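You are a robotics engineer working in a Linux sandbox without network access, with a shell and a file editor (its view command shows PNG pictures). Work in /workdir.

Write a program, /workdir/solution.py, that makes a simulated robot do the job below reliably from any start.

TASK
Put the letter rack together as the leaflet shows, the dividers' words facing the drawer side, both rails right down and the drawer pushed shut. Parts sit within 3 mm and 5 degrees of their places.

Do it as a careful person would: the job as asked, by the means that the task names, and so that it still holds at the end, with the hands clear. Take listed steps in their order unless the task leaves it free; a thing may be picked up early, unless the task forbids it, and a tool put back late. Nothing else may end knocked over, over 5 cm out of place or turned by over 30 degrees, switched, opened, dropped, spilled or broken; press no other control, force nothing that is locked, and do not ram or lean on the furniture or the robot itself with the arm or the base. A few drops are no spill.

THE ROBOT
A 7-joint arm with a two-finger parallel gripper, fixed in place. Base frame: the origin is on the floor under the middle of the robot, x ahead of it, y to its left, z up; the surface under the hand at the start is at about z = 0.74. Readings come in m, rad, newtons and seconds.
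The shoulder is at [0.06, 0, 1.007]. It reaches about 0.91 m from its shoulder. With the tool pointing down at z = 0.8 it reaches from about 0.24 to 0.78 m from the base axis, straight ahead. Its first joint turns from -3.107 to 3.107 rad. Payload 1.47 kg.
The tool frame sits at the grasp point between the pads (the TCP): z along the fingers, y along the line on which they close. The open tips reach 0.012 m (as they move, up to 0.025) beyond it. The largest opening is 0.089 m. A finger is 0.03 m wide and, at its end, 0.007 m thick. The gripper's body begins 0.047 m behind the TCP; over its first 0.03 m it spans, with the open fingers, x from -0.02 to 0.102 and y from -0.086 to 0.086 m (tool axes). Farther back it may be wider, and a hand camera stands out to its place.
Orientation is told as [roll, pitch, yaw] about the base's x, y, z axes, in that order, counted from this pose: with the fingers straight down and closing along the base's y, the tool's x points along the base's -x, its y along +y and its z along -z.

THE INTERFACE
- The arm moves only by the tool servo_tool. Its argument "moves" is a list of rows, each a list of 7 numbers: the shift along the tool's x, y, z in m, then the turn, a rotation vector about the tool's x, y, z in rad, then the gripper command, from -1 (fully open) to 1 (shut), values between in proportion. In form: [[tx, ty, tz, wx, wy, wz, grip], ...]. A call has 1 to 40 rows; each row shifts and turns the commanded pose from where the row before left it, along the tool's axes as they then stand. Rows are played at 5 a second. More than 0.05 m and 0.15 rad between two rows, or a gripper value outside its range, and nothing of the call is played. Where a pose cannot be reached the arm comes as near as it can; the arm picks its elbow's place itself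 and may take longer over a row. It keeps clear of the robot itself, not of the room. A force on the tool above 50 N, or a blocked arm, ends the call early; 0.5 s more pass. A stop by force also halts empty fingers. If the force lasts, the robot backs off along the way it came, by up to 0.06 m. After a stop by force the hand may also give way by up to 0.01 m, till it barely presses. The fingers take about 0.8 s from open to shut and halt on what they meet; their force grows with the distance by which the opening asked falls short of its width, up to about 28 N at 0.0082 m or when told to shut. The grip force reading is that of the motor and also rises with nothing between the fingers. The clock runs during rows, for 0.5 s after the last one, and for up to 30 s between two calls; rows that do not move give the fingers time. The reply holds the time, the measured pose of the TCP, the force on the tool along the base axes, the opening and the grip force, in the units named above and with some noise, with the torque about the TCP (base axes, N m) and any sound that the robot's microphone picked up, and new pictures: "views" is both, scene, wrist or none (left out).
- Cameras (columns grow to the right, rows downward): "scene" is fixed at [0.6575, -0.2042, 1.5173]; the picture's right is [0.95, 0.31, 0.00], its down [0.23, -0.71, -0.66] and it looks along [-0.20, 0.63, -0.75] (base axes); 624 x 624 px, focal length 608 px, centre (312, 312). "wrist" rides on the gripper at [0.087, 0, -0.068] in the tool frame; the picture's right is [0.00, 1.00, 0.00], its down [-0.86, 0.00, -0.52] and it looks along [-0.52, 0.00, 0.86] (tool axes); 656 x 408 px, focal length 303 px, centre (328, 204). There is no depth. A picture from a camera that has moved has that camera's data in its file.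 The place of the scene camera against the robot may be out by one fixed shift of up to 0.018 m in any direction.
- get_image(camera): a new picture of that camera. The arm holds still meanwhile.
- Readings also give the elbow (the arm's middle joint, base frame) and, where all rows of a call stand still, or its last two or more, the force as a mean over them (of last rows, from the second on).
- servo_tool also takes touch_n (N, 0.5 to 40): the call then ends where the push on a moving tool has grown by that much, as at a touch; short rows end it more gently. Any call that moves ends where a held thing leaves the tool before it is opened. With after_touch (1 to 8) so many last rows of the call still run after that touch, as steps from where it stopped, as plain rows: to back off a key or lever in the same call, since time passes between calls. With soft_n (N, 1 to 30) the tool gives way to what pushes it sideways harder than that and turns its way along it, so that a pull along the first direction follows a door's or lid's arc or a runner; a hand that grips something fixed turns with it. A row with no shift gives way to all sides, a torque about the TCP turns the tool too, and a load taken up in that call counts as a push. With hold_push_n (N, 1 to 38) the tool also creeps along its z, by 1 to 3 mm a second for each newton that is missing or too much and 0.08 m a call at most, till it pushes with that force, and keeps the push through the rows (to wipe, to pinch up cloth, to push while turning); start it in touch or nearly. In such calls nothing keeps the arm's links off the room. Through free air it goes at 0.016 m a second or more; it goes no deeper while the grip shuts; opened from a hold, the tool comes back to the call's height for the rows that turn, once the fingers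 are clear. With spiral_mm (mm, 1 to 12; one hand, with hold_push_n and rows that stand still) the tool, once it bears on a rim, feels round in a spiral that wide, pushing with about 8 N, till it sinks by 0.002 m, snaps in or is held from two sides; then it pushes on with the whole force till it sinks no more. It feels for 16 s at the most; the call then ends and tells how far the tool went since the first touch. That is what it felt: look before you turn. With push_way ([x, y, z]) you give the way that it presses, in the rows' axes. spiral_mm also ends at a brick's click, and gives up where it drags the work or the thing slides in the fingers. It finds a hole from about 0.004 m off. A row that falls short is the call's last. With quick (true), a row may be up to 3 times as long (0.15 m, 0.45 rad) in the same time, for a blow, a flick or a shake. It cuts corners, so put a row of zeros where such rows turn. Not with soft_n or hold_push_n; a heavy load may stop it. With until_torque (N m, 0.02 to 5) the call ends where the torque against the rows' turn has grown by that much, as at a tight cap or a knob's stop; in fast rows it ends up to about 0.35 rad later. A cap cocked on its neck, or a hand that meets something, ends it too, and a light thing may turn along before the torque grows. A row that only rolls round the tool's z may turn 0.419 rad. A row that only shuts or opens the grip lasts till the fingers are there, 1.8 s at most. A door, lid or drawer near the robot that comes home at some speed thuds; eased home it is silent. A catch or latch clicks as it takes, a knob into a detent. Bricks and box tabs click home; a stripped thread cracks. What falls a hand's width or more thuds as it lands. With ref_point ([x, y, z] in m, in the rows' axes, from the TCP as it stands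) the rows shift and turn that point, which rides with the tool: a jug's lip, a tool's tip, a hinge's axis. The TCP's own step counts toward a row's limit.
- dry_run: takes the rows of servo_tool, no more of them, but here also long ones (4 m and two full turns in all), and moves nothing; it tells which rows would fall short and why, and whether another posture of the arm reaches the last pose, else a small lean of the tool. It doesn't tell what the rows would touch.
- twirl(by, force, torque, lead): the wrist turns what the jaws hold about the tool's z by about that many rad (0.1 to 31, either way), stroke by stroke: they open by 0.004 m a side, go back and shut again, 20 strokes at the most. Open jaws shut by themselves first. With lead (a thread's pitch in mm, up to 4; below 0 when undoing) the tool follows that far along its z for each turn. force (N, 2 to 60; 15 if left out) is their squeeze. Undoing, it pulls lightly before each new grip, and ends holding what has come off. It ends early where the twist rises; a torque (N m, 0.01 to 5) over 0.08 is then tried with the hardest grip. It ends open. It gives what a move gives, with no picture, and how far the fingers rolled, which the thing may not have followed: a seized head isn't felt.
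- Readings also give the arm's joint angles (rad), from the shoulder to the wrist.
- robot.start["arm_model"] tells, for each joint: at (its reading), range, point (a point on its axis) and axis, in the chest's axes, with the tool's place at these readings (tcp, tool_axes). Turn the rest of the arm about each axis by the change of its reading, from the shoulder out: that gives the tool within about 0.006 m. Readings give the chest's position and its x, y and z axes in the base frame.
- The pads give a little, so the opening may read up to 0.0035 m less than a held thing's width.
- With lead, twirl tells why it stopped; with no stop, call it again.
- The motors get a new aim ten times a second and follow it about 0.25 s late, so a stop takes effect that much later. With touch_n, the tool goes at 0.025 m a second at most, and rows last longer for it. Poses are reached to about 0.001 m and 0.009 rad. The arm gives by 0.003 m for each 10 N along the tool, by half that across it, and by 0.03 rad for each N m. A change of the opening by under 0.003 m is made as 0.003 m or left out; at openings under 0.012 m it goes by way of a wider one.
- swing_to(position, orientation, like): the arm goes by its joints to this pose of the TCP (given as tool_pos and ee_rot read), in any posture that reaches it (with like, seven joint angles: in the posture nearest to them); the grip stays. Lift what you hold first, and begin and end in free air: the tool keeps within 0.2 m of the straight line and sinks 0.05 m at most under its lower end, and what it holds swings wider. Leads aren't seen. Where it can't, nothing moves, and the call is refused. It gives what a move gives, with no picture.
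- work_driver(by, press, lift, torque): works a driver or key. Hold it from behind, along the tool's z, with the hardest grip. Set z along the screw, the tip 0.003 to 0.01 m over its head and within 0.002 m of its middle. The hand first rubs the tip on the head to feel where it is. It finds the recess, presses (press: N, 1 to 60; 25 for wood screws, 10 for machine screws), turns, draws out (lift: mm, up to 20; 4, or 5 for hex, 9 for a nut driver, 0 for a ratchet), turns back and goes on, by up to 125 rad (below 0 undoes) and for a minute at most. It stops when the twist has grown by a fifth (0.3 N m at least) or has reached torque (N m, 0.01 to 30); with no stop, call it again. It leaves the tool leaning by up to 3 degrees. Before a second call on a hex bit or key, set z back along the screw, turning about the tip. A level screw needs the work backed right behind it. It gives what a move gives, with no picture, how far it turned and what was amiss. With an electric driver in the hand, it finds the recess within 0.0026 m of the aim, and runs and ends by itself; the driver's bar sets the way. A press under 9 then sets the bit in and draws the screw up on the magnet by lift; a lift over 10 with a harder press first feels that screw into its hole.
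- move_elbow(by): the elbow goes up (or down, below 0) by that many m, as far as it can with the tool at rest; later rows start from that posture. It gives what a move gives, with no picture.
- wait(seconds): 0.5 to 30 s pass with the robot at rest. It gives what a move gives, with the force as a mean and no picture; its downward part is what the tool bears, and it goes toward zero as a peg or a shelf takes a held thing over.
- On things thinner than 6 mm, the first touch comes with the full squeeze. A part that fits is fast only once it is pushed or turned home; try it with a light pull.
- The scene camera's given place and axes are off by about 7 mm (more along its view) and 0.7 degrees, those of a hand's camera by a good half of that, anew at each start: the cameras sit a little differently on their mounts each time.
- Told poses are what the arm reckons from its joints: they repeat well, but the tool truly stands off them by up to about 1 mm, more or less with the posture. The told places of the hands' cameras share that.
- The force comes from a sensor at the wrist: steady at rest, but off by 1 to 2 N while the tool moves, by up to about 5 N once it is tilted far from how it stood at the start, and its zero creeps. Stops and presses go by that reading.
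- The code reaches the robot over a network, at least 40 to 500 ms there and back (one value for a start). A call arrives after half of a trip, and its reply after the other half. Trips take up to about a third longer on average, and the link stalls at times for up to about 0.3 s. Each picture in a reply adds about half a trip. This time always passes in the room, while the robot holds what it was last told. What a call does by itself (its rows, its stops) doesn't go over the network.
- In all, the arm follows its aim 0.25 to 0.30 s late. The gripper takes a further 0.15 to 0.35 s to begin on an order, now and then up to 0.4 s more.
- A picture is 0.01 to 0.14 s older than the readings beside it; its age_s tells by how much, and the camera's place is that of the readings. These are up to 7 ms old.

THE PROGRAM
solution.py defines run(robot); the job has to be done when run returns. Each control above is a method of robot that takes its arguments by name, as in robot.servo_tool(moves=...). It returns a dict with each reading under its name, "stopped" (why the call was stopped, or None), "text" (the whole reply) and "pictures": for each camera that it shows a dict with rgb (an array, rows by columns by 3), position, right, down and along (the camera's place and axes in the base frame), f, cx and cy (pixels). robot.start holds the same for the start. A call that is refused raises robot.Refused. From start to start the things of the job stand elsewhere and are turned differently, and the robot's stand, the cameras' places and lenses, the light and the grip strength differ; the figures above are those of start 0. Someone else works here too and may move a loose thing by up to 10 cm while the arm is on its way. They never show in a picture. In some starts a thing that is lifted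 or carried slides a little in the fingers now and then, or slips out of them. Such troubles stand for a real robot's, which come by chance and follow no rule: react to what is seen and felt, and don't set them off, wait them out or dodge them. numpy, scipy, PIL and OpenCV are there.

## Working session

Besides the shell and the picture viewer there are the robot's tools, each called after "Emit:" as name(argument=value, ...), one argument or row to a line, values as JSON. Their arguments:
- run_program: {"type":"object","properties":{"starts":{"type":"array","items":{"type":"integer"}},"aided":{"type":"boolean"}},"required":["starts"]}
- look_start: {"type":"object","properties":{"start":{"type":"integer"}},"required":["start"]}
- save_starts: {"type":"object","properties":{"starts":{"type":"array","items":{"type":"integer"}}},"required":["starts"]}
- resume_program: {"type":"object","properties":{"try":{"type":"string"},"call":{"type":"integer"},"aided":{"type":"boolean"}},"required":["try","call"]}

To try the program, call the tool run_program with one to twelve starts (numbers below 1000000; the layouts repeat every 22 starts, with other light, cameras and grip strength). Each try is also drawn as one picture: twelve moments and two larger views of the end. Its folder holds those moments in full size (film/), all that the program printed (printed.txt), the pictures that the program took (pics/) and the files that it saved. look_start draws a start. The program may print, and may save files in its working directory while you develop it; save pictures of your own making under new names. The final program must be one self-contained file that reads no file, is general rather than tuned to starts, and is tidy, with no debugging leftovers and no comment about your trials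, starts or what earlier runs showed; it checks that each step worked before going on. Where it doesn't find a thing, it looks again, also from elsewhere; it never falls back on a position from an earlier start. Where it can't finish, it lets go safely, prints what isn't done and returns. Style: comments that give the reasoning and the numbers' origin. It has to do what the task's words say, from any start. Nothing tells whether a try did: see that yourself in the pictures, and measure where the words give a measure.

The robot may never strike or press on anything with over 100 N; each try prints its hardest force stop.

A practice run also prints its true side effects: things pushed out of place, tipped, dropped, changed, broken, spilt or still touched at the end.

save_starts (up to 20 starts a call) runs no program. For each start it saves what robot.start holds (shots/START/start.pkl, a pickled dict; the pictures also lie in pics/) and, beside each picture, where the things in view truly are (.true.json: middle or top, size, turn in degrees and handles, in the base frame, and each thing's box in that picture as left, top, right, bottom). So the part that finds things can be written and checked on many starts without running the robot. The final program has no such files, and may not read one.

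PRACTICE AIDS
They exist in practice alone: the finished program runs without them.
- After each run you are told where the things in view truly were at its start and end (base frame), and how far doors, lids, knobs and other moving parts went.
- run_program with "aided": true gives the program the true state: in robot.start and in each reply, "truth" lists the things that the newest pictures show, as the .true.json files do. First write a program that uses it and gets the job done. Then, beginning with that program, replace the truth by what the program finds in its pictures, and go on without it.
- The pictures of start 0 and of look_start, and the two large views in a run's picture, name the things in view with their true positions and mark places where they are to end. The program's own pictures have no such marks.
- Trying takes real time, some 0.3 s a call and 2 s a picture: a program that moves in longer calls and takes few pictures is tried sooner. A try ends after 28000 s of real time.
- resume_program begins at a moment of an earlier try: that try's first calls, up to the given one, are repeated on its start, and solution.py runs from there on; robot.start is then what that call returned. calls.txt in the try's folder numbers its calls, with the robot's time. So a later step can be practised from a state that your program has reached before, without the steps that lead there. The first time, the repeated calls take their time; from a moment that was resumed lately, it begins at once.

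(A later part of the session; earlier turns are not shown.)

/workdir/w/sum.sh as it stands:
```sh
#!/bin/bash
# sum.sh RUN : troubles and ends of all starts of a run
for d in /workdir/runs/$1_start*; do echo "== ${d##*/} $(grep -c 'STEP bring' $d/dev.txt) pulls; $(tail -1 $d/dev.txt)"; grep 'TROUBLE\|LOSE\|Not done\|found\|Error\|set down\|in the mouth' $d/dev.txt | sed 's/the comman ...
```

Emit:
run_program(
  starts=[22,23,24,25,28,29,30,31,32,33,35,36],
)

```text
start 22: the program ran to its end; ended at 181 s after 59 calls; force stops 0; side effects: none; picture: runs/018_start22/film.png
truly, at the start (base frame, m): letter rack base middle [0.561, 0.433, 0.761], turned -20.0 degrees; red divider middle [0.319, 0.574, 0.784], turned -48.0 degrees; yellow divider middle [0.278, 0.537, 0.794], turned -48.0 degrees; green divider middle [0.401, 0.647, 0.804], turned -48.0 degrees; blue divider middle [0.36, 0.61, 0.814], turned -48.0 degrees; notched rail middle [0.665, 0.264, 0.766], turned 42.0 degrees; notched rail middle [0.698, 0.227, 0.766], turned 42.0 degrees; pen cup middle [0.811, 0.227, 0.783], turned -48.0 degrees; stamp drawer middle [0.719, 0.145, 0.759], turned -48.0 degrees; divider tray middle [0.349, 0.6, 0.749], turned -48.0 degrees
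truly, at the end (base frame, m): letter rack base middle [0.455, 0.328, 0.761], turned -81.0 degrees; red divider middle [0.321, 0.572, 0.784], turned -49.0 degrees; yellow divider middle [0.279, 0.536, 0.794], turned -49.0 degrees; green divider middle [0.404, 0.644, 0.804], turned -49.0 degrees; blue divider middle [0.563, 0.411, 0.765], turned -81.0 degrees; notched rail middle [0.665, 0.264, 0.766], turned 42.0 degrees; notched rail middle [0.698, 0.227, 0.766], turned 42.0 degrees; pen cup middle [0.811, 0.227, 0.783], turned -48.0 degrees; stamp drawer middle [0.719, 0.145, 0.759], turned -48.0 degrees; fittings tray middle [0.723, 0.222, 0.749], turned -48.0 degrees; yellow t-shirt middle [0.957, -0.013, 0.763], its own corners (two of the hem, then the upper outer ends) [[1.034, -0.062, 0.742], [1.026, 0.029, 0.755], [0.98, 0.088, 0.751], [0.91, -0.11, 0.741]], the middle of its top edge [0.905, 0.086, 0.754], 24% lying open

start 23: the program ran to its end; ended at 687 s after 222 calls; force stops 0; side effects: none; picture: runs/018_start23/film.png
truly, at the start (base frame, m): letter rack base middle [0.683, 0.002, 0.761], turned -141.0 degrees; red divider middle [0.618, 0.302, 0.784], turned -106.0 degrees; yellow divider middle [0.565, 0.317, 0.794], turned -106.0 degrees; green divider middle [0.724, 0.272, 0.804], turned -106.0 degrees; blue divider middle [0.671, 0.287, 0.814], turned -106.0 degrees; notched rail middle [0.676, -0.21, 0.766], turned 1.0 degrees; notched rail middle [0.677, -0.26, 0.766], turned 1.0 degrees; pen cup middle [0.763, -0.334, 0.783], turned -89.0 degrees; stamp drawer middle [0.639, -0.336, 0.759], turned -89.0 degrees; divider tray middle [0.656, 0.291, 0.749], turned -106.0 degrees
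truly, at the end (base frame, m): letter rack base middle [0.615, -0.037, 0.761], turned -149.0 degrees; red divider middle [0.622, 0.02, 0.807], turned -148.0 degrees; yellow divider middle [0.637, -0.005, 0.817], turned -148.0 degrees; green divider middle [0.653, -0.031, 0.827], turned -148.0 degrees; blue divider middle [0.669, -0.056, 0.837], turned -148.0 degrees; notched rail middle [0.704, 0.018, 0.802], turned 122.0 degrees; notched rail middle [0.585, -0.055, 0.802], turned 122.0 degrees; pen cup middle [0.553, -0.099, 0.812], turned -28.0 degrees; stamp drawer middle [0.525, -0.052, 0.761], turned -149.0 degrees; fittings tray middle [0.692, -0.28, 0.749], turned -89.0 degrees

start 24: the program ran to its end; ended at 854 s after 269 calls; force stops 0; side effects: none; picture: runs/018_start24/film.png
truly, at the start (base frame, m): letter rack base middle [0.536, 0.372, 0.761], turned 56.0 degrees; red divider middle [0.364, 0.519, 0.784], turned -49.0 degrees; yellow divider middle [0.323, 0.483, 0.794], turned -49.0 degrees; green divider middle [0.448, 0.591, 0.804], turned -49.0 degrees; blue divider middle [0.406, 0.555, 0.814], turned -49.0 degrees; notched rail middle [0.716, 0.232, 0.766], turned 31.0 degrees; notched rail middle [0.742, 0.19, 0.766], turned 31.0 degrees; pen cup middle [0.853, 0.169, 0.783], turned -59.0 degrees; stamp drawer middle [0.747, 0.105, 0.759], turned -59.0 degrees
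truly, at the end (base frame, m): letter rack base middle [0.551, 0.0, 0.761], turned -17.0 degrees; red divider middle [0.504, -0.033, 0.807], turned -17.0 degrees; yellow divider middle [0.513, -0.004, 0.817], turned -17.0 degrees; green divider middle [0.522, 0.024, 0.827], turned -17.0 degrees; blue divider middle [0.531, 0.053, 0.837], turned -17.0 degrees; notched rail middle [0.584, -0.01, 0.802], turned 73.0 degrees; notched rail middle [0.451, 0.03, 0.802], turned -107.0 degrees; pen cup middle [0.871, 0.163, 0.783], turned -50.0 degrees; stamp drawer middle [0.622, -0.058, 0.761], turned -17.0 degrees; fittings tray middle [0.782, 0.161, 0.749], turned -50.0 degrees; leaflet middle [0.774, 0.561, 0.873], turned -40.0 degrees; yellow t-shirt middle [0.993, -0.049, 0.763], its own corners (two of the hem, then the upper outer ends) [[1.069, -0.098, 0.742], [1.061, -0.006, 0.755], [1.015, 0.053, 0.751], [0.946, -0.145, 0.741]], the middle of its top edge [0.94, 0.051, 0.754], 24% lying open

start 25: the program ran to its end; ended at 741 s after 250 calls; force stops 0; side effects: none; picture: runs/018_start25/film.png
truly, at the start (base frame, m): letter rack base middle [0.528, 0.364, 0.761], turned -140.0 degrees; red divider middle [0.317, 0.56, 0.784], turned -27.0 degrees; yellow divider middle [0.293, 0.511, 0.794], turned -27.0 degrees; green divider middle [0.366, 0.659, 0.804], turned -27.0 degrees; blue divider middle [0.342, 0.61, 0.814], turned -27.0 degrees; notched rail middle [0.664, 0.274, 0.766], turned 45.0 degrees; notched rail middle [0.7, 0.239, 0.766], turned 45.0 degrees; pen cup middle [0.813, 0.245, 0.783], turned -45.0 degrees; stamp drawer middle [0.724, 0.158, 0.759], turned -45.0 degrees; divider tray middle [0.335,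 0.596, 0.749], turned -27.0 degrees
truly, at the end (base frame, m): letter rack base middle [0.505, 0.309, 0.761], turned -130.0 degrees; red divider middle [0.494, 0.366, 0.807], turned -130.0 degrees; yellow divider middle [0.517, 0.346, 0.817], turned -130.0 degrees; green divider middle [0.54, 0.327, 0.827], turned -130.0 degrees; blue divider middle [0.562, 0.307, 0.837], turned -130.0 degrees; notched rail middle [0.574, 0.39, 0.802], turned 140.0 degrees; notched rail middle [0.579, 0.174, 0.752], turned 98.0 degrees; pen cup middle [0.813, 0.245, 0.783], turned -45.0 degrees; stamp drawer middle [0.724, 0.158, 0.759], turned -45.0 degrees; divider tray middle [0.324, 0.572, 0.749], turned -27.0 degrees

start 28: the program ran to its end; ended at 800 s after 261 calls; force stops 0; side effects: rack cup is still touched; picture: runs/018_start28/film.png
truly, at the start (base frame, m): letter rack base middle [0.479, 0.394, 0.761], turned -123.0 degrees; red divider middle [0.298, 0.574, 0.784], turned -60.0 degrees; yellow divider middle [0.251, 0.547, 0.794], turned -60.0 degrees; green divider middle [0.393, 0.63, 0.804], turned -60.0 degrees; blue divider middle [0.346, 0.602, 0.814], turned -60.0 degrees; notched rail middle [0.677, 0.281, 0.766], turned 31.0 degrees; notched rail middle [0.703, 0.238, 0.766], turned 31.0 degrees; pen cup middle [0.814, 0.217, 0.783], turned -59.0 degrees; stamp drawer middle [0.708, 0.153, 0.759], turned -59.0 degrees; divider tray middle [0.333, 0.595, 0.749], turned -60.0 degrees
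truly, at the end (base frame, m): letter rack base middle [0.478, 0.37, 0.761], turned -119.0 degrees; red divider middle [0.456, 0.423, 0.807], turned -119.0 degrees; yellow divider middle [0.482, 0.408, 0.817], turned -119.0 degrees; green divider middle [0.508, 0.394, 0.827], turned -119.0 degrees; blue divider middle [0.534, 0.379, 0.837], turned -119.0 degrees; notched rail middle [0.529, 0.462, 0.802], turned 151.0 degrees; notched rail middle [0.461, 0.34, 0.802], turned -29.0 degrees; pen cup middle [0.454, 0.286, 0.859], turned -16.0 degrees; stamp drawer middle [0.407, 0.313, 0.761], turned -119.0 degrees; fittings tray middle [0.726, 0.228, 0.749], turned -59.0 degrees; divider tray middle [0.327, 0.587, 0.749], turned -59.0 degrees; leaflet middle [0.73, 0.581, 0.873], turned -45.0 degrees

start 29: the program ran to its end; ended at 718 s after 223 calls; force stops 0; side effects: rack drawer is still touched; picture: runs/018_start29/film.png
truly, at the start (base frame, m): letter rack base middle [0.595, 0.402, 0.761], turned 133.0 degrees; red divider middle [0.35, 0.534, 0.784], turned -42.0 degrees; yellow divider middle [0.313, 0.493, 0.794], turned -42.0 degrees; green divider middle [0.424, 0.616, 0.804], turned -42.0 degrees; blue divider middle [0.387, 0.575, 0.814], turned -42.0 degrees; notched rail middle [0.71, 0.219, 0.766], turned 47.0 degrees; notched rail middle [0.746, 0.185, 0.766], turned 47.0 degrees; pen cup middle [0.859, 0.196, 0.783], turned -43.0 degrees; stamp drawer middle [0.774, 0.105, 0.759], turned -43.0 degrees; divider tray middle [0.377, 0.564, 0.749], turned -42.0 degrees
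truly, at the end (base frame, m): letter rack base middle [0.478, 0.218, 0.761], turned -159.0 degrees; red divider middle [0.494, 0.273, 0.807], turned -159.0 degrees; yellow divider middle [0.505, 0.245, 0.817], turned -159.0 degrees; green divider middle [0.516, 0.217, 0.827], turned -159.0 degrees; blue divider middle [0.527, 0.189, 0.837], turned -159.0 degrees; notched rail middle [0.576, 0.256, 0.802], turned 112.0 degrees; notched rail middle [0.445, 0.205, 0.802], turned -68.0 degrees; pen cup middle [0.859, 0.196, 0.783], turned -43.0 degrees; stamp drawer middle [0.202, 0.579, 1.056], turned -14.0 degrees; divider tray middle [0.369, 0.552, 0.749], turned -42.0 degrees

start 30: the program ran to its end; ended at 659 s after 206 calls; force stops 0; side effects: none; picture: runs/018_start30/film.png
truly, at the start (base frame, m): letter rack base middle [0.556, 0.427, 0.761], turned -89.0 degrees; red divider middle [0.312, 0.583, 0.784], turned -51.0 degrees; yellow divider middle [0.269, 0.548, 0.794], turned -51.0 degrees; green divider middle [0.397, 0.652, 0.804], turned -51.0 degrees; blue divider middle [0.354, 0.617, 0.814], turned -51.0 degrees; notched rail middle [0.675, 0.27, 0.766], turned 42.0 degrees; notched rail middle [0.708, 0.233, 0.766], turned 42.0 degrees; pen cup middle [0.821, 0.233, 0.783], turned -48.0 degrees; stamp drawer middle [0.728, 0.151, 0.759], turned -48.0 degrees; fittings tray middle [0.732, 0.228, 0.749], turned -48.0 degrees
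truly, at the end (base frame, m): letter rack base middle [0.485, 0.352, 0.761], turned -115.0 degrees; red divider middle [0.459, 0.404, 0.807], turned -116.0 degrees; yellow divider middle [0.486, 0.391, 0.817], turned -116.0 degrees; green divider middle [0.514, 0.378, 0.827], turned -116.0 degrees; blue divider middle [0.541, 0.365, 0.837], turned -116.0 degrees; notched rail middle [0.53, 0.447, 0.802], turned 155.0 degrees; notched rail middle [0.469, 0.321, 0.802], turned -25.0 degrees; pen cup middle [0.466, 0.267, 0.812], turned -5.0 degrees; stamp drawer middle [0.418, 0.29, 0.761], turned -115.0 degrees; fittings tray middle [0.732, 0.228, 0.749], turned -48.0 degrees; divider tray middle [0.327, 0.58, 0.749], turned -51.0 degrees

start 31: the program ran to its end; ended at 275 s after 109 calls; force stops 0; side effects: none; picture: runs/018_start31/film.png
truly, at the start (base frame, m): letter rack base middle [0.684, 0.033, 0.761], turned 180.0 degrees; red divider middle [0.615, 0.255, 0.784], turned -86.0 degrees; yellow divider middle [0.561, 0.251, 0.794], turned -86.0 degrees; green divider middle [0.725, 0.262, 0.804], turned -86.0 degrees; blue divider middle [0.67, 0.259, 0.814], turned -86.0 degrees; notched rail middle [0.658, -0.225, 0.766], turned 6.0 degrees; notched rail middle [0.664, -0.274, 0.766], turned 6.0 degrees; pen cup middle [0.757, -0.339, 0.783], turned -84.0 degrees; stamp drawer middle [0.633, -0.353, 0.759], turned -84.0 degrees; divider tray middle [0.655, 0.258, 0.749], turned -86.0 degrees
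truly, at the end (base frame, m): letter rack base middle [0.6, -0.029, 0.761], turned -163.0 degrees; red divider middle [0.615, 0.255, 0.784], turned -86.0 degrees; yellow divider middle [0.561, 0.251, 0.794], turned -86.0 degrees; green divider middle [0.725, 0.262, 0.804], turned -86.0 degrees; blue divider middle [0.646, -0.062, 0.837], turned -163.0 degrees; notched rail middle [0.658, -0.225, 0.766], turned 6.0 degrees; notched rail middle [0.664, -0.274, 0.766], turned 6.0 degrees; pen cup middle [0.757, -0.339, 0.783], turned -84.0 degrees; stamp drawer middle [0.633, -0.353, 0.759], turned -84.0 degrees; leaflet middle [0.938, 0.051, 0.873], turned -86.0 degrees; fittings tray middle [0.681, -0.293, 0.749], turned -84.0 degrees

start 32: the program ran to its end; ended at 817 s after 298 calls; force stops 0; side effects: none; picture: runs/018_start32/film.png
truly, at the start (base frame, m): letter rack base middle [0.559, 0.403, 0.761], turned 137.0 degrees; red divider middle [0.326, 0.562, 0.784], turned -41.0 degrees; yellow divider middle [0.289, 0.52, 0.794], turned -41.0 degrees; green divider middle [0.398, 0.645, 0.804], turned -41.0 degrees; blue divider middle [0.362, 0.603, 0.814], turned -41.0 degrees; notched rail middle [0.684, 0.233, 0.766], turned 57.0 degrees; notched rail middle [0.726, 0.206, 0.766], turned 57.0 degrees; pen cup middle [0.835, 0.237, 0.783], turned -33.0 degrees; stamp drawer middle [0.768, 0.132, 0.759], turned -33.0 degrees
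truly, at the end (base frame, m): letter rack base middle [0.498, 0.26, 0.761], turned -158.0 degrees; red divider middle [0.514, 0.315, 0.807], turned -158.0 degrees; yellow divider middle [0.525, 0.287, 0.817], turned -159.0 degrees; green divider middle [0.536, 0.26, 0.827], turned -158.0 degrees; blue divider middle [0.547, 0.232, 0.837], turned -159.0 degrees; notched rail middle [0.595, 0.299, 0.802], turned -68.0 degrees; notched rail middle [0.465, 0.248, 0.802], turned -68.0 degrees; pen cup middle [0.426, 0.21, 0.812], turned -19.0 degrees; stamp drawer middle [0.406, 0.26, 0.761], turned -158.0 degrees; divider tray middle [0.341, 0.564, 0.749], turned -43.0 degrees; fittings tray middle [0.751, 0.208, 0.749], turned -33.0 degrees

start 33: the program ran to its end; ended at 803 s after 249 calls; force stops 0; side effects: none; picture: runs/018_start33/film.png
truly, at the start (base frame, m): letter rack base middle [0.614, -0.042, 0.761], turned -8.0 degrees; red divider middle [0.619, 0.285, 0.784], turned -88.0 degrees; yellow divider middle [0.564, 0.282, 0.794], turned -88.0 degrees; green divider middle [0.729, 0.289, 0.804], turned -88.0 degrees; blue divider middle [0.674, 0.287, 0.814], turned -88.0 degrees; notched rail middle [0.676, -0.222, 0.766], turned -3.0 degrees; notched rail middle [0.673, -0.272, 0.766], turned -3.0 degrees; pen cup middle [0.754, -0.352, 0.783], turned -93.0 degrees; stamp drawer middle [0.63, -0.344, 0.759], turned -93.0 degrees; fittings tray middle [0.687, -0.293, 0.749], turned -93.0 degrees
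truly, at the end (base frame, m): letter rack base middle [0.574, 0.007, 0.761], turned 16.0 degrees; red divider middle [0.553, -0.046, 0.807], turned 16.0 degrees; yellow divider middle [0.545, -0.017, 0.817], turned 16.0 degrees; green divider middle [0.536, 0.012, 0.827], turned 16.0 degrees; blue divider middle [0.527, 0.04, 0.837], turned 17.0 degrees; notched rail middle [0.607, 0.017, 0.802], turned -73.0 degrees; notched rail middle [0.473, -0.023, 0.802], turned -73.0 degrees; pen cup middle [0.65, 0.05, 0.812], turned 155.0 degrees; stamp drawer middle [0.665, -0.002, 0.761], turned 16.0 degrees; leaflet middle [0.932, -0.017, 0.873], turned -90.0 degrees; divider tray middle [0.632, 0.277, 0.749], turned -87.0 degrees; fittings tray middle [0.687, -0.293, 0.749], turned -93.0 degrees

start 35: the program ran to its end; ended at 656 s after 231 calls; force stops 0; side effects: none; picture: runs/018_start35/film.png
truly, at the start (base frame, m): letter rack base middle [0.705, 0.002, 0.761], turned -17.0 degrees; red divider middle [0.624, 0.26, 0.784], turned -95.0 degrees; yellow divider middle [0.57, 0.265, 0.794], turned -95.0 degrees; green divider middle [0.734, 0.25, 0.804], turned -95.0 degrees; blue divider middle [0.679, 0.255, 0.814], turned -95.0 degrees; notched rail middle [0.647, -0.225, 0.766], turned 13.0 degrees; notched rail middle [0.658, -0.274, 0.766], turned 13.0 degrees; pen cup middle [0.757, -0.329, 0.783], turned -77.0 degrees; stamp drawer middle [0.636, -0.356, 0.759], turned -77.0 degrees; fittings tray middle [0.677, -0.29, 0.749], turned -77.0 degrees
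truly, at the end (base frame, m): letter rack base middle [0.597, 0.043, 0.761], turned -9.0 degrees; red divider middle [0.555, 0.003, 0.807], turned -9.0 degrees; yellow divider middle [0.56, 0.033, 0.817], turned -9.0 degrees; green divider middle [0.564, 0.063, 0.827], turned -9.0 degrees; blue divider middle [0.569, 0.092, 0.837], turned -9.0 degrees; notched rail middle [0.631, 0.038, 0.802], turned 81.0 degrees; notched rail middle [0.493, 0.059, 0.802], turned 81.0 degrees; pen cup middle [0.684, 0.05, 0.812], turned -47.0 degrees; stamp drawer middle [0.676, -0.004, 0.761], turned -9.0 degrees; divider tray middle [0.648, 0.251, 0.749], turned -95.0 degrees; leaflet middle [0.961, 0.007, 0.873], turned -91.0 degrees; fittings tray middle [0.677, -0.29, 0.749], turned -77.0 degrees

start 36: the program ran to its end; ended at 137 s after 53 calls; force stops 1, the hardest at 50 N; side effects: none; picture: runs/018_start36/film.png
truly, at the start (base frame, m): letter rack base middle [0.641, 0.045, 0.761], turned 166.0 degrees; red divider middle [0.631, 0.311, 0.784], turned -76.0 degrees; yellow divider middle [0.578, 0.297, 0.794], turned -76.0 degrees; green divider middle [0.738, 0.337, 0.804], turned -76.0 degrees; blue divider middle [0.684, 0.324, 0.814], turned -76.0 degrees; notched rail middle [0.67, -0.182, 0.766], turned -3.0 degrees; notched rail middle [0.667, -0.232, 0.766], turned -3.0 degrees; pen cup middle [0.749, -0.311, 0.783], turned -93.0 degrees; stamp drawer middle [0.625, -0.305, 0.759], turned -93.0 degrees; fittings tray middle [0.681, -0.253, 0.749], turned -93.0 degrees
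truly, at the end (base frame, m): letter rack base middle [0.447, -0.049, 0.761], turned 169.0 degrees; red divider middle [0.631, 0.311, 0.784], turned -76.0 degrees; yellow divider middle [0.578, 0.297, 0.794], turned -76.0 degrees; green divider middle [0.738, 0.337, 0.804], turned -76.0 degrees; blue divider middle [0.684, 0.324, 0.814], turned -76.0 degrees; notched rail middle [0.673, -0.208, 0.766], turned 4.0 degrees; notched rail middle [0.676, -0.257, 0.766], turned 4.0 degrees; pen cup middle [0.765, -0.327, 0.783], turned -86.0 degrees; stamp drawer middle [0.641, -0.334, 0.759], turned -86.0 degrees
```

```bash
cd /workdir; w/sum.sh 018
```

```text
== 018_start22 1 pulls;  59 real 226 cpu 40 sim 180
 36 TROUBLE the blue divider has slid in the fingers
 41   set down [ 0.114  0.137 10.242 -0.049 -0.015 -0.135] [0.16 0.41 0.73]
 46 TROUBLE the hand was stopped on its way (stopped in row 1: the held thing left the tool; 
 47   LOSE blue divider held [526.935 396.728  37.011]
 59 TROUBLE the blue divider is not to be seen
 59 Not done: the blue divider is not to be seen
== 018_start23 1 pulls; 222 real 667 cpu 49 sim 687
 54   LOSE yellow divider  [547.152 311.037   8.184]
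 59   found yellow divider [ 1.821 -0.626 -0.448] 7.736391806658749
== 018_start24 2 pulls; 269 real 787 cpu 85 sim 854
125   LOSE first rail  [742.597 188.881   6.784]
125 TROUBLE the first rail is not where it was
133   found first rail [ 16.118 -21.837  -0.471] 6.313629884972083
157   LOSE second rail  [716.411 232.341   6.653]
157 TROUBLE the second rail is not where it was
165   found second rail [ 10.312 -27.268  -0.378] 6.274772051340749
188   LOSE drawer  [748.132 103.658   5.977]
188 TROUBLE the drawer is not where it was
196   found drawer [ 27.358 -19.569  -0.053] 5.92393823942472
225   LOSE pen cup  [855.045 168.653   6.241]
225 TROUBLE the pen cup is not where it was
233   found pen cup [16.499 -5.193 -6.241] 2.2625615270222e-05
236   LOSE pen cup  [871.544 163.461   0.   ]
236 TROUBLE the pen cup is not where it was
244   found pen cup [-0.304  0.044  0.   ] 2.9003760393386813e-05
247   LOSE pen cup  [871.241 163.505   0.   ]
247 TROUBLE the pen cup is not where it was
255   found pen cup [ 0.342 -0.588  0.   ] 3.609044363361846e-05
258   LOSE pen cup  [871.583 162.917   0.   ]
258 TROUBLE the pen cup is not where it was
266   found pen cup [0.176 0.412 0.   ] 4.9077783392803553e-05
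269   LOSE pen cup  [871.759 163.329   0.   ]
269 TROUBLE the pen cup is not where it was
269 Not done: the pen cup is not where it was
== 018_start25 1 pulls; 250 real 763 cpu 92 sim 741
 17   found blue divider [18.869  4.291  7.5  ] 7.500302884339338
 85 TROUBLE the yellow divider has slid in the fingers
 90   set down [-0.173 -0.016  1.617 -0.114 -0.228 -0.23 ] [-0.12  0.03  0.58]
135 TROUBLE the first rail has slid in the fingers
140   set down [-0.211 -0.772 10.252 -0.104  0.311 -0.006] [-0.11 -0.13  1.59]
162 TROUBLE the first rail does not find its way in
167   set down [-0.149 -0.594 -0.107 -0.091 -0.163  0.   ] [ 0.05 -0.03  0.48]
185 TROUBLE the first rail does not find its way in
190   set down [-0.261 -0.488  0.032  0.121  0.097  0.   ] [-0.1   0.    0.46]
219 TROUBLE the hand was stopped on its way (stopped in row 13: the held thing left the tool; 
220   LOSE second rail held [594.409 175.064  91.519]
232   found second rail [-237.134 -192.788  -85.802] 5.716573886849985
236   LOSE second rail  [357.276 -17.725   5.717]
236 TROUBLE the second rail is not where it was
250 TROUBLE the second rail is not to be seen
250 Not done: the second rail is not to be seen
== 018_start28 1 pulls; 261 real 787 cpu 44 sim 800
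 44 TROUBLE the blue divider does not go down
 49   set down [-0.142  0.115  3.933 -0.064 -0.126 -0.   ] [-0.09 -0.22  0.76]
217 TROUBLE the pen cup has slid in the fingers
222   set down [ 0.467  0.486 -0.83   0.203  0.071 -0.175] [-0.14 -0.34  0.9 ]
228 TROUBLE the pen cup has slid in the fingers
233   set down [-0.282  0.184 -1.23   0.093  0.204 -0.076] [-0.27 -0.36  1.19]
239 TROUBLE the pen cup has slid in the fingers
244   set down [ 0.775 -0.589 -1.455 -0.062 -0.213  0.099] [ 0.09 -0.17  1.26]
250 TROUBLE the pen cup has slid in the fingers
255   set down [ 0.136  0.156 -1.399  0.298  0.177 -0.085] [-0.21 -0.39  1.35]
261 TROUBLE the pen cup has slid in the fingers
261 Not done: the pen cup has slid in the fingers
== 018_start29 2 pulls; 223 real 719 cpu 47 sim 718
199   LOSE base  [478.23  219.268   1.325]
199 TROUBLE the base is not where it was
211 TROUBLE the base is not to be seen
223 TROUBLE the base is not to be seen
223 Not done: the base is not to be seen
== 018_start30 1 pulls; 206 real 641 cpu 46 sim 659
== 018_start31 2 pulls; 109 real 311 cpu 63 sim 275
 23 TROUBLE the blue divider is not to be seen
 31   found blue divider [  48.758 -102.952   -0.056] -0.05567645955706357
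 36   found green divider [ 94.309 -85.375   7.597] 7.597042759404649
 41   found yellow divider [-61.209 -94.106   6.915] 6.915398513258175
 46   found red divider [ -5.216 -90.121   7.422] 7.422223539184314
 66   LOSE blue divider  [670.335 243.568  -0.056]
 66 TROUBLE the blue divider is not where it was
 74   found blue divider [-0.76  15.958  6.217] 6.161774780406026
 93 TROUBLE the hand has no room
 97 TROUBLE the hand has no room
101 TROUBLE the hand has no room
105 TROUBLE the hand has no room
109 TROUBLE the hand has no room
109 Not done: the hand has no room
== 018_start32 1 pulls; 298 real 803 cpu 59 sim 817
 31 TROUBLE the blue divider has slid in the fingers
 36   set down [ 1.278  0.71   8.923  0.005 -0.16  -0.156] [ 0.26 -0.03  1.16]
 42 TROUBLE the blue divider has slid in the fingers
 47   set down [ 0.395 -0.001  4.063 -0.095  0.04   0.129] [-0.21 -0.17  1.  ]
 53 TROUBLE the blue divider has slid in the fingers
 58   set down [-0.368 -0.057 -0.879 -0.023  0.334  0.171] [-0.21  0.42  0.81]
 97 TROUBLE the green divider has slid in the fingers
102   set down [-0.563  0.439 -0.197  0.049  0.298 -0.114] [0.09 0.22 0.54]
225 TROUBLE the hand was stopped on its way (stopped in row 28: the held thing left the tool; 
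226   LOSE drawer held [489.877 477.996  41.909]
232   found drawer [  0.409   9.823 -42.021] -0.11156400675016442
241 TROUBLE the hand was stopped on its way (stopped in row 6: the held thing left the tool; 
242   LOSE drawer held [459.63  442.557  32.587]
248   found drawer [  1.667   9.688 -32.593] -0.0055000832130946975
== 018_start33 1 pulls; 249 real 744 cpu 64 sim 802
 17   found fittings tray [74.232 67.959  0.307] 0.3068775268910695
 55   LOSE yellow divider  [534.619 271.297   8.666]
 60   found yellow divider [ 2.446 -0.692 -1.177] 7.48928083957856
114 TROUBLE the red divider does not go down
119   set down [ 3.391  0.368  1.725 -0.075 -1.179 -0.001] [-0.21 -0.17  0.59]
213   LOSE drawer  [664.166  -0.407   8.654]
213 TROUBLE the drawer is not in its place
218   in the mouth [0.58 0.29 0.2  0.07 0.04 0.02 0.02 0.01 0.01 0.01 0.01 0.01 0.01 0.01]
== 018_start35 1 pulls; 231 real 672 cpu 56 sim 656
 54   LOSE yellow divider  [549.527 259.063   8.089]
 59   found yellow divider [ 3.002 -1.402 -0.984] 7.104433534123489
114 TROUBLE the red divider does not go down
119   set down [-2.069 -0.014  1.959  0.046  1.269  0.   ] [-0.16  0.21  0.31]
== 018_start36 2 pulls;  53 real 158 cpu 16 sim 137
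 37 TROUBLE the hand has no room
 41 TROUBLE the hand has no room
 45 TROUBLE the hand has no room
 49 TROUBLE the hand has no room
 53 TROUBLE the hand has no room
 53 Not done: the hand has no room
```

```bash
cd /workdir && wc -l src/*.py && cat src/a_geom.py src/b_shapes.py
```

```text
   92 src/a_geom.py
  223 src/b_shapes.py
  274 src/c_vision.py
  126 src/d_arm.py
  257 src/e_bench.py
  139 src/f_job.py
  215 src/g_parts.py
  297 src/h_steps.py
   67 src/z_dev.py
 1690 total
from functools import cache

import cv2
import numpy as np
from scipy import fft, ndimage
from scipy.spatial import ConvexHull, cKDTree
from scipy.spatial.transform import Rotation

MM = 1e-3
DEG = np.pi / 180
UP = np.array([0, 0, 1.0])


# ----------------------------------------------------------------------------
# Poses are 4 x 4 matrices, so that they chain from left to right with "@".
# ----------------------------------------------------------------------------

def pose(axes=np.eye(3), place=(0, 0, 0)):
    T = np.eye(4)
    T[:3, :3], T[:3, 3] = axes, place
    return T


def shift(x=0.0, y=0.0, z=0.0):
    return pose(place=(x, y, z))


def turn(x=0.0, y=0.0, z=0.0):
    return pose(Rotation.from_rotvec([x, y, z]).as_matrix())


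def step(six):
    """The pose of a shift (three numbers) and a rotation vector (three more)."""
    return shift(*six[:3]) @ turn(*six[3:6])


def between(A, B):
    """The six numbers that lead from pose A to pose B, along A's axes."""
    D = inverse(A) @ B
    return np.r_[D[:3, 3], Rotation.from_matrix(D[:3, :3]).as_rotvec()]


def blend(A, B, share):
    return A @ step(share * between(A, B))


def inverse(T):
    return pose(T[:3, :3].T, -T[:3, :3].T @ T[:3, 3])


def carry(T, points):
    return np.asarray(points, float) @ T[:3, :3].T + T[:3, 3]


def heading(T):
    return np.arctan2(T[1, 0], T[0, 0])


def wrap(angle):
    return (angle + np.pi) % (2 * np.pi) - np.pi


def size(vector):
    return np.linalg.norm(vector, axis=-1)


class Solid:
    """A convex body, kept as the planes round its corners."""

    def __init__(self, corners):
        self.corners = np.array(corners, float) * MM
        planes = np.unique(ConvexHull(self.corners).equations.round(7), axis=0)
        self.normals, self.offsets = planes[:, :3], -planes[:, 3]

    def gap(self, points):
        """How far each point is outside, at least (below 0: inside)."""
        return (points @ self.normals.T - self.offsets).max(-1)

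    def hides(self, points, eye, grow):
        """Whether the lines of sight from the points to the eye run through the body."""
        room = self.offsets + grow - points @ self.normals.T
        rate = (eye - points) @ self.normals.T
        at = room / np.where(np.abs(rate) < 1e-12, 1e-12, rate)
        return np.where(rate <= -1e-12, at, 0).max(1) < np.where(rate > -1e-12, at, 1).min(1).clip(max=1)

    def skin(self, spacing=8 * MM):
        """Points spread over the surface."""
        low, high = self.corners.min(0), self.corners.max(0)
        lines = [np.linspace(a, b, int(np.ceil((b - a) / spacing)) + 1) for a, b in zip(low, high)]
        grid = np.stack(np.meshgrid(*lines), -1).reshape(-1, 3)
        gap = self.gap(grid)
        return np.vstack([grid[(gap < 0.1 * MM) & (gap > -0.7 * spacing)], self.corners])


# ----------------------------------------------------------------------------
# The parts' shapes. Lengths here are in mm, measured by fitting these outlines
# to close pictures. Each origin is under the part's middle, with z up.
# ----------------------------------------------------------------------------

def box(xs, ys, zs):
    return Solid([(x, y, z) for x in xs for y in ys for z in zs])


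def loop(corners):
    return list(zip(corners, corners[1:] + corners[:1]))


def oblong(xs, ys, z):
    return loop([(xs[0], ys[0], z), (xs[1], ys[0], z), (xs[1], ys[1], z), (xs[0], ys[1], z)])


def ring(x, y, z, radius):
    return loop([(x + radius * np.cos(a), y + radius * np.sin(a), z)
                 for a in np.arange(36) * 10 * DEG])


def block_edges(xs, ys, zs):
    posts = [((x, y, zs[0]), (x, y, zs[1])) for x in xs for y in ys]
    return oblong(xs, ys, zs[0]) + oblong(xs, ys, zs[1]) + posts


def mirrored(half):
    return half + [(-x, z) for x, z in half[::-1]]


def plate_edges(outline):
    """Dividers and rails are cut from 6 mm board, which stands in their x-z plane."""
    front, back = ([(x, y, z) for x, z in outline] for y in (-3, 3))
    return loop(front) + loop(back) + list(zip(front, back))


def plate(outline):
    return Solid([(x, y, z) for x, z in outline for y in (-3, 3)])


def along(edges, spacing):
    """Points (m) along edges (mm), with each one's direction and its edge's number."""
    points, ways, numbers = [], [], []
    for number, (a, b) in enumerate(np.array(edges, float)):
        count = max(1, round(size(b - a) / spacing) - 1)
        points += [a + (b - a) * (k + 1) / (count + 1) for k in range(count)]
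        ways += [(b - a) / size(b - a)] * count
        numbers += [number] * count
    return np.array(points) * MM, np.array(ways), np.array(numbers)


def edge_cue(edges):
    """Level edges to search for. A direction is kept doubled, as a line has no sense."""
    points, ways, _ = along(edges, 3)
    return "edge", points, (ways[:, 0] + 1j * ways[:, 1]) ** 2


def colour_cue(colour, lines, weight=1.0):
    """Level lines that should (weight above 0) or should not show a colour."""
    points = along(lines, 3)[0]
    return colour, points, np.full(len(points), weight)


class Shape:
    def __init__(self, edges, solids, cues, span, spacing=1.5):
        self.points, self.ways, self.numbers = along(edges, spacing)
        self.solids = solids
        self.cues = cues
        self.span = span                      # the turn after which it looks the same
        self.skin = np.vstack([solid.skin() for solid in solids])
        self.bounds = box(*np.column_stack([self.skin.min(0), self.skin.max(0)]) / MM)

    def say(self, index):
        """Weights for some edge points. Those of one edge err alike, so together they count as two at most."""
        numbers = self.numbers[index]
        return 2 / (2 + np.bincount(numbers, minlength=1)[numbers])

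    def gap(self, points, limit):
        """The least distance of the points from the shape, if that is under limit."""
        points = points[self.bounds.gap(points) < limit]
        return min(solid.gap(points).min(initial=limit) for solid in self.solids)


BASE_X, BASE_Y, BASE_TOP = 120, 65, 42        # the drawer side is at -y
SLOT_X, SLOT_YS, TAB = -35, (45, 15, -15, -45), 12
RECESS_X, RECESS_Y, RECESS_R, RECESS_DEPTH = 85.6, 20, 25.6, 7
MOUTH_XS, MOUTH_ZS = (59.9, 111.5), (7.5, 30.5)
RAIL_XS, RAIL_TOP = (-105, 35), 40            # where the dividers' notches line up
DRAWER_FACE, DRAWER_BACK = -31, 49            # the drawer's box, from its front plate on
CUP_R, CUP_TOP = 24, 75
TRAY_X, TRAY_Y, TRAY_TOP, TRAY_FLOOR = 100, 120, 13.5, 6
TRAY_BLOCK = 18                               # the top of the block that holds the dividers

# The leaflet's steps 2 to 5 go from the tallest divider, at the back, to the lowest.
DIVIDER_TOPS = {"blue": 134, "green": 114, "yellow": 94, "red": 74}


def base_shape():
    top = oblong((-BASE_X, BASE_X), (-BASE_Y, BASE_Y), BASE_TOP)
    marks = ring(RECESS_X, RECESS_Y, BASE_TOP, RECESS_R)
    for y in SLOT_YS:
        marks += oblong((SLOT_X - 40.5, SLOT_X + 40.5), (y - 3.35, y + 3.35), BASE_TOP)
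    mouth = loop([(MOUTH_XS[i], -BASE_Y, MOUTH_ZS[k]) for i, k in ((0, 0), (1, 0), (1, 1), (0, 1))])
    extent = (-BASE_X, BASE_X), (-BASE_Y, BASE_Y), (0, BASE_TOP)
    return Shape(block_edges(*extent) + marks + mouth, [box(*extent)],
                 [edge_cue(top + marks)], 2 * np.pi, spacing=2.5)


def divider_shape(colour, top):
    crown = [(46, top - 12), (42.5, top - 3.5), (34, top)]
    notch = [(74.8, 40), (73.6, 38), (73.6, 26), (66.4, 26), (66.4, 38), (65.2, 40)]
    ear = [(82, TAB), (82, 40), *notch, (46, 40)]
    solids = [plate(mirrored([(46, TAB)] + crown)), box((-40, 40), (-3, 3), (0, TAB)),
              box((-82, 82), (-3, 3), (TAB, 26)), box((-66.4, 66.4), (-3, 3), (26, 40)),
              box((73.6, 82), (-3, 3), (26, 40)), box((-82, -73.6), (-3, 3), (26, 40))]
    cues = [colour_cue(colour, [((-x, 0, z), (x, 0, z))])
            for x, z in ((40, top - 2), (44, (top + 40) / 2), (80, 22))]
    cues += [colour_cue(colour, [((-40, y, top), (40, y, top)) for y in (-8, 8)], -0.5),
             colour_cue(colour, [((x, 0, top - 14), (1.3 * x, 0, top - 14)) for x in (-49, 49)], -2)]
    return Shape(plate_edges(mirrored([(40, 0), (40, TAB)] + ear + crown)), solids, cues, np.pi)


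def rail_shape():
    half = []
    for x in (15, 45):
        half += [(x - 5.1, 0), (x - 3.6, 2), (x - 3.6, 14.4), (x + 3.6, 14.4), (x + 3.6, 2), (x + 5.1, 0)]
    crown = [(68, RAIL_TOP - 8), (60, RAIL_TOP)]
    teeth = (-68, -48.6), (-41.4, -18.6), (-11.4, 11.4), (18.6, 41.4), (48.6, 68)
    solids = [plate(mirrored([(68, 14.4)] + crown))] + [box(xs, (-3, 3), (0, 14.4)) for xs in teeth]
    cues = [colour_cue("brown", [((-x, 0, z), (x, 0, z))]) for x, z in ((60, 37), (66, 27), (66, 17))]
    cues += [colour_cue("brown", [((-60, y, RAIL_TOP), (60, y, RAIL_TOP)) for y in (-8, 8)], -0.5),
             colour_cue("brown", [((x, 0, 28), (1.2 * x, 0, 28)) for x in (-71, 71)], -2)]
    return Shape(plate_edges(mirrored(half + [(68, 0)] + crown)), solids, cues, np.pi)


def drawer_shape():
    ys = DRAWER_FACE, DRAWER_BACK
    front = (-29, 29), (DRAWER_FACE - 5, DRAWER_FACE), (0, 26)
    inside = (-22, 22), (DRAWER_FACE + 3, DRAWER_BACK - 4.7), (3.7, 22)
    edges = block_edges((-25, 25), ys, (0, 22)) + block_edges(*front) + block_edges(*inside)
    solids = [box(*front), box((-25, -22), ys, (0, 22)), box((22, 25), ys, (0, 22)),
              box((-25, 25), (inside[1][1], ys[1]), (0, 22)), box((-25, 25), (ys[0], inside[1][0]), (0, 22)),
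              box((-25, 25), ys, (0, 3.7)), box((-7, 7), (-49, front[1][0]), (6, 20))]
    cues = [edge_cue(oblong((-23.5, 23.5), (ys[0], ys[1] - 2), 22)), edge_cue(oblong(*front[:2], 26)),
            colour_cue("brown", [((-28, DRAWER_FACE - 3, 22), (28, DRAWER_FACE - 3, 22))]),
            colour_cue("yellow", [((-3, -44, 14), (3, -44, 14))], 4)]
    return Shape(edges, solids, cues, 2 * np.pi)


def cup_shape():
    rim, foot = ring(0, 0, CUP_TOP, CUP_R), ring(0, 0, 0, CUP_R)
    inner = ring(0, 0, CUP_TOP, CUP_R - 3)
    cues = [edge_cue(rim + inner), colour_cue("white", oblong((-10, 10), (-10, 10), 25))]
    flanks = [(a, b) for (a, _), (b, _) in zip(foot, rim)]
    return Shape(rim + inner + foot + flanks, [Solid([a for a, _ in rim[::2] + foot[::2]])], cues, 0)


def tray_shape():
    xs, ys = np.array([-TRAY_X, TRAY_X]), np.array([-TRAY_Y, TRAY_Y])
    wall = np.array([5.5, -5.5])
    edges = block_edges(xs, ys, (0, TRAY_TOP)) + block_edges(xs + wall, ys + wall, (TRAY_FLOOR, TRAY_TOP))
    solids = [box(xs, ys, (0, TRAY_FLOOR))]
    solids += [box(pair, ys, (0, TRAY_TOP)) for pair in zip(xs, xs + wall)]
    solids += [box(xs, pair, (0, TRAY_TOP)) for pair in zip(ys, ys + wall)]
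    cues = [edge_cue(oblong(xs + 0.7 * wall, ys + 0.7 * wall, 10)),
            colour_cue("pale", oblong(xs + 3 * wall, ys + 3 * wall, TRAY_FLOOR), 0.3),
            colour_cue("pale", oblong(xs - wall, ys - wall, TRAY_FLOOR), -0.3)]
    return Shape(edges, solids, cues, np.pi, spacing=5)


@cache
def hand_shape(opening_mm):
    """The gripper in the tool frame. The fingers swing, so the tips draw back as they open."""
    gap = opening_mm / 2
    tip = tip_length(opening_mm * MM) / MM
    solids = [box((-30, 30), (-50, 50), (-150, -45)),            # body
              box((-53, -28), (-17, 17), (-120, -70)),           # plug
              box((30, 115), (-45, 45), (-100, -55))]            # camera and its bracket
    for side in (-1, 1):
        def slab(*corners):
            return Solid([(x, side * y, z) for x in (-15, 15) for y, z in corners])
        solids += [slab((gap, tip), (gap + 6.5, tip), (gap, tip - 16), (gap + 6.5, tip - 16)),
                   slab((gap, tip - 16), (gap + 14, tip - 16), (gap, tip - 48), (gap + 16, tip - 48)),
                   slab((gap, tip - 48), (gap + 16, tip - 48), (gap + 45, tip - 70), (gap + 45, -75), (gap, -75))]
    return Shape([], solids, [], 2 * np.pi)


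def tip_length(opening):
    """How far the tips reach beyond the TCP: 12 to 25 mm, on links 55 mm long."""
    return np.sqrt(0.055 ** 2 - (opening / 2 - 0.009) ** 2) - 0.030


class Thing:
    """A part or tray. Its pose is in the base frame, or in the tool's while it is held."""

    def __init__(self, name, shape, width=None):
        self.name, self.shape = name, shape
        self.width = width                    # between the fingers, in mm
        self.riders = {}                      # the parts that are in it, with their poses on it
        self.at = None                        # None while it has to be looked for ...
        self.last = None                      # ... round this point
        self.held = False

    @property
    def at(self):
        return self._at

    @at.setter
    def at(self, T):
        self._at = T
        for part, seat in self.riders.items():
            part.at = None if T is None else T @ seat

    def place(self, tool):
        return tool @ self.at if self.held else self.at

    def like(self, other):
        """Of the poses in which it looks the same, the one turned most like other."""
        span = self.shape.span or 1e-6
        return self.at @ turn(z=span * round(wrap(heading(other) - heading(self.at)) / span))
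```

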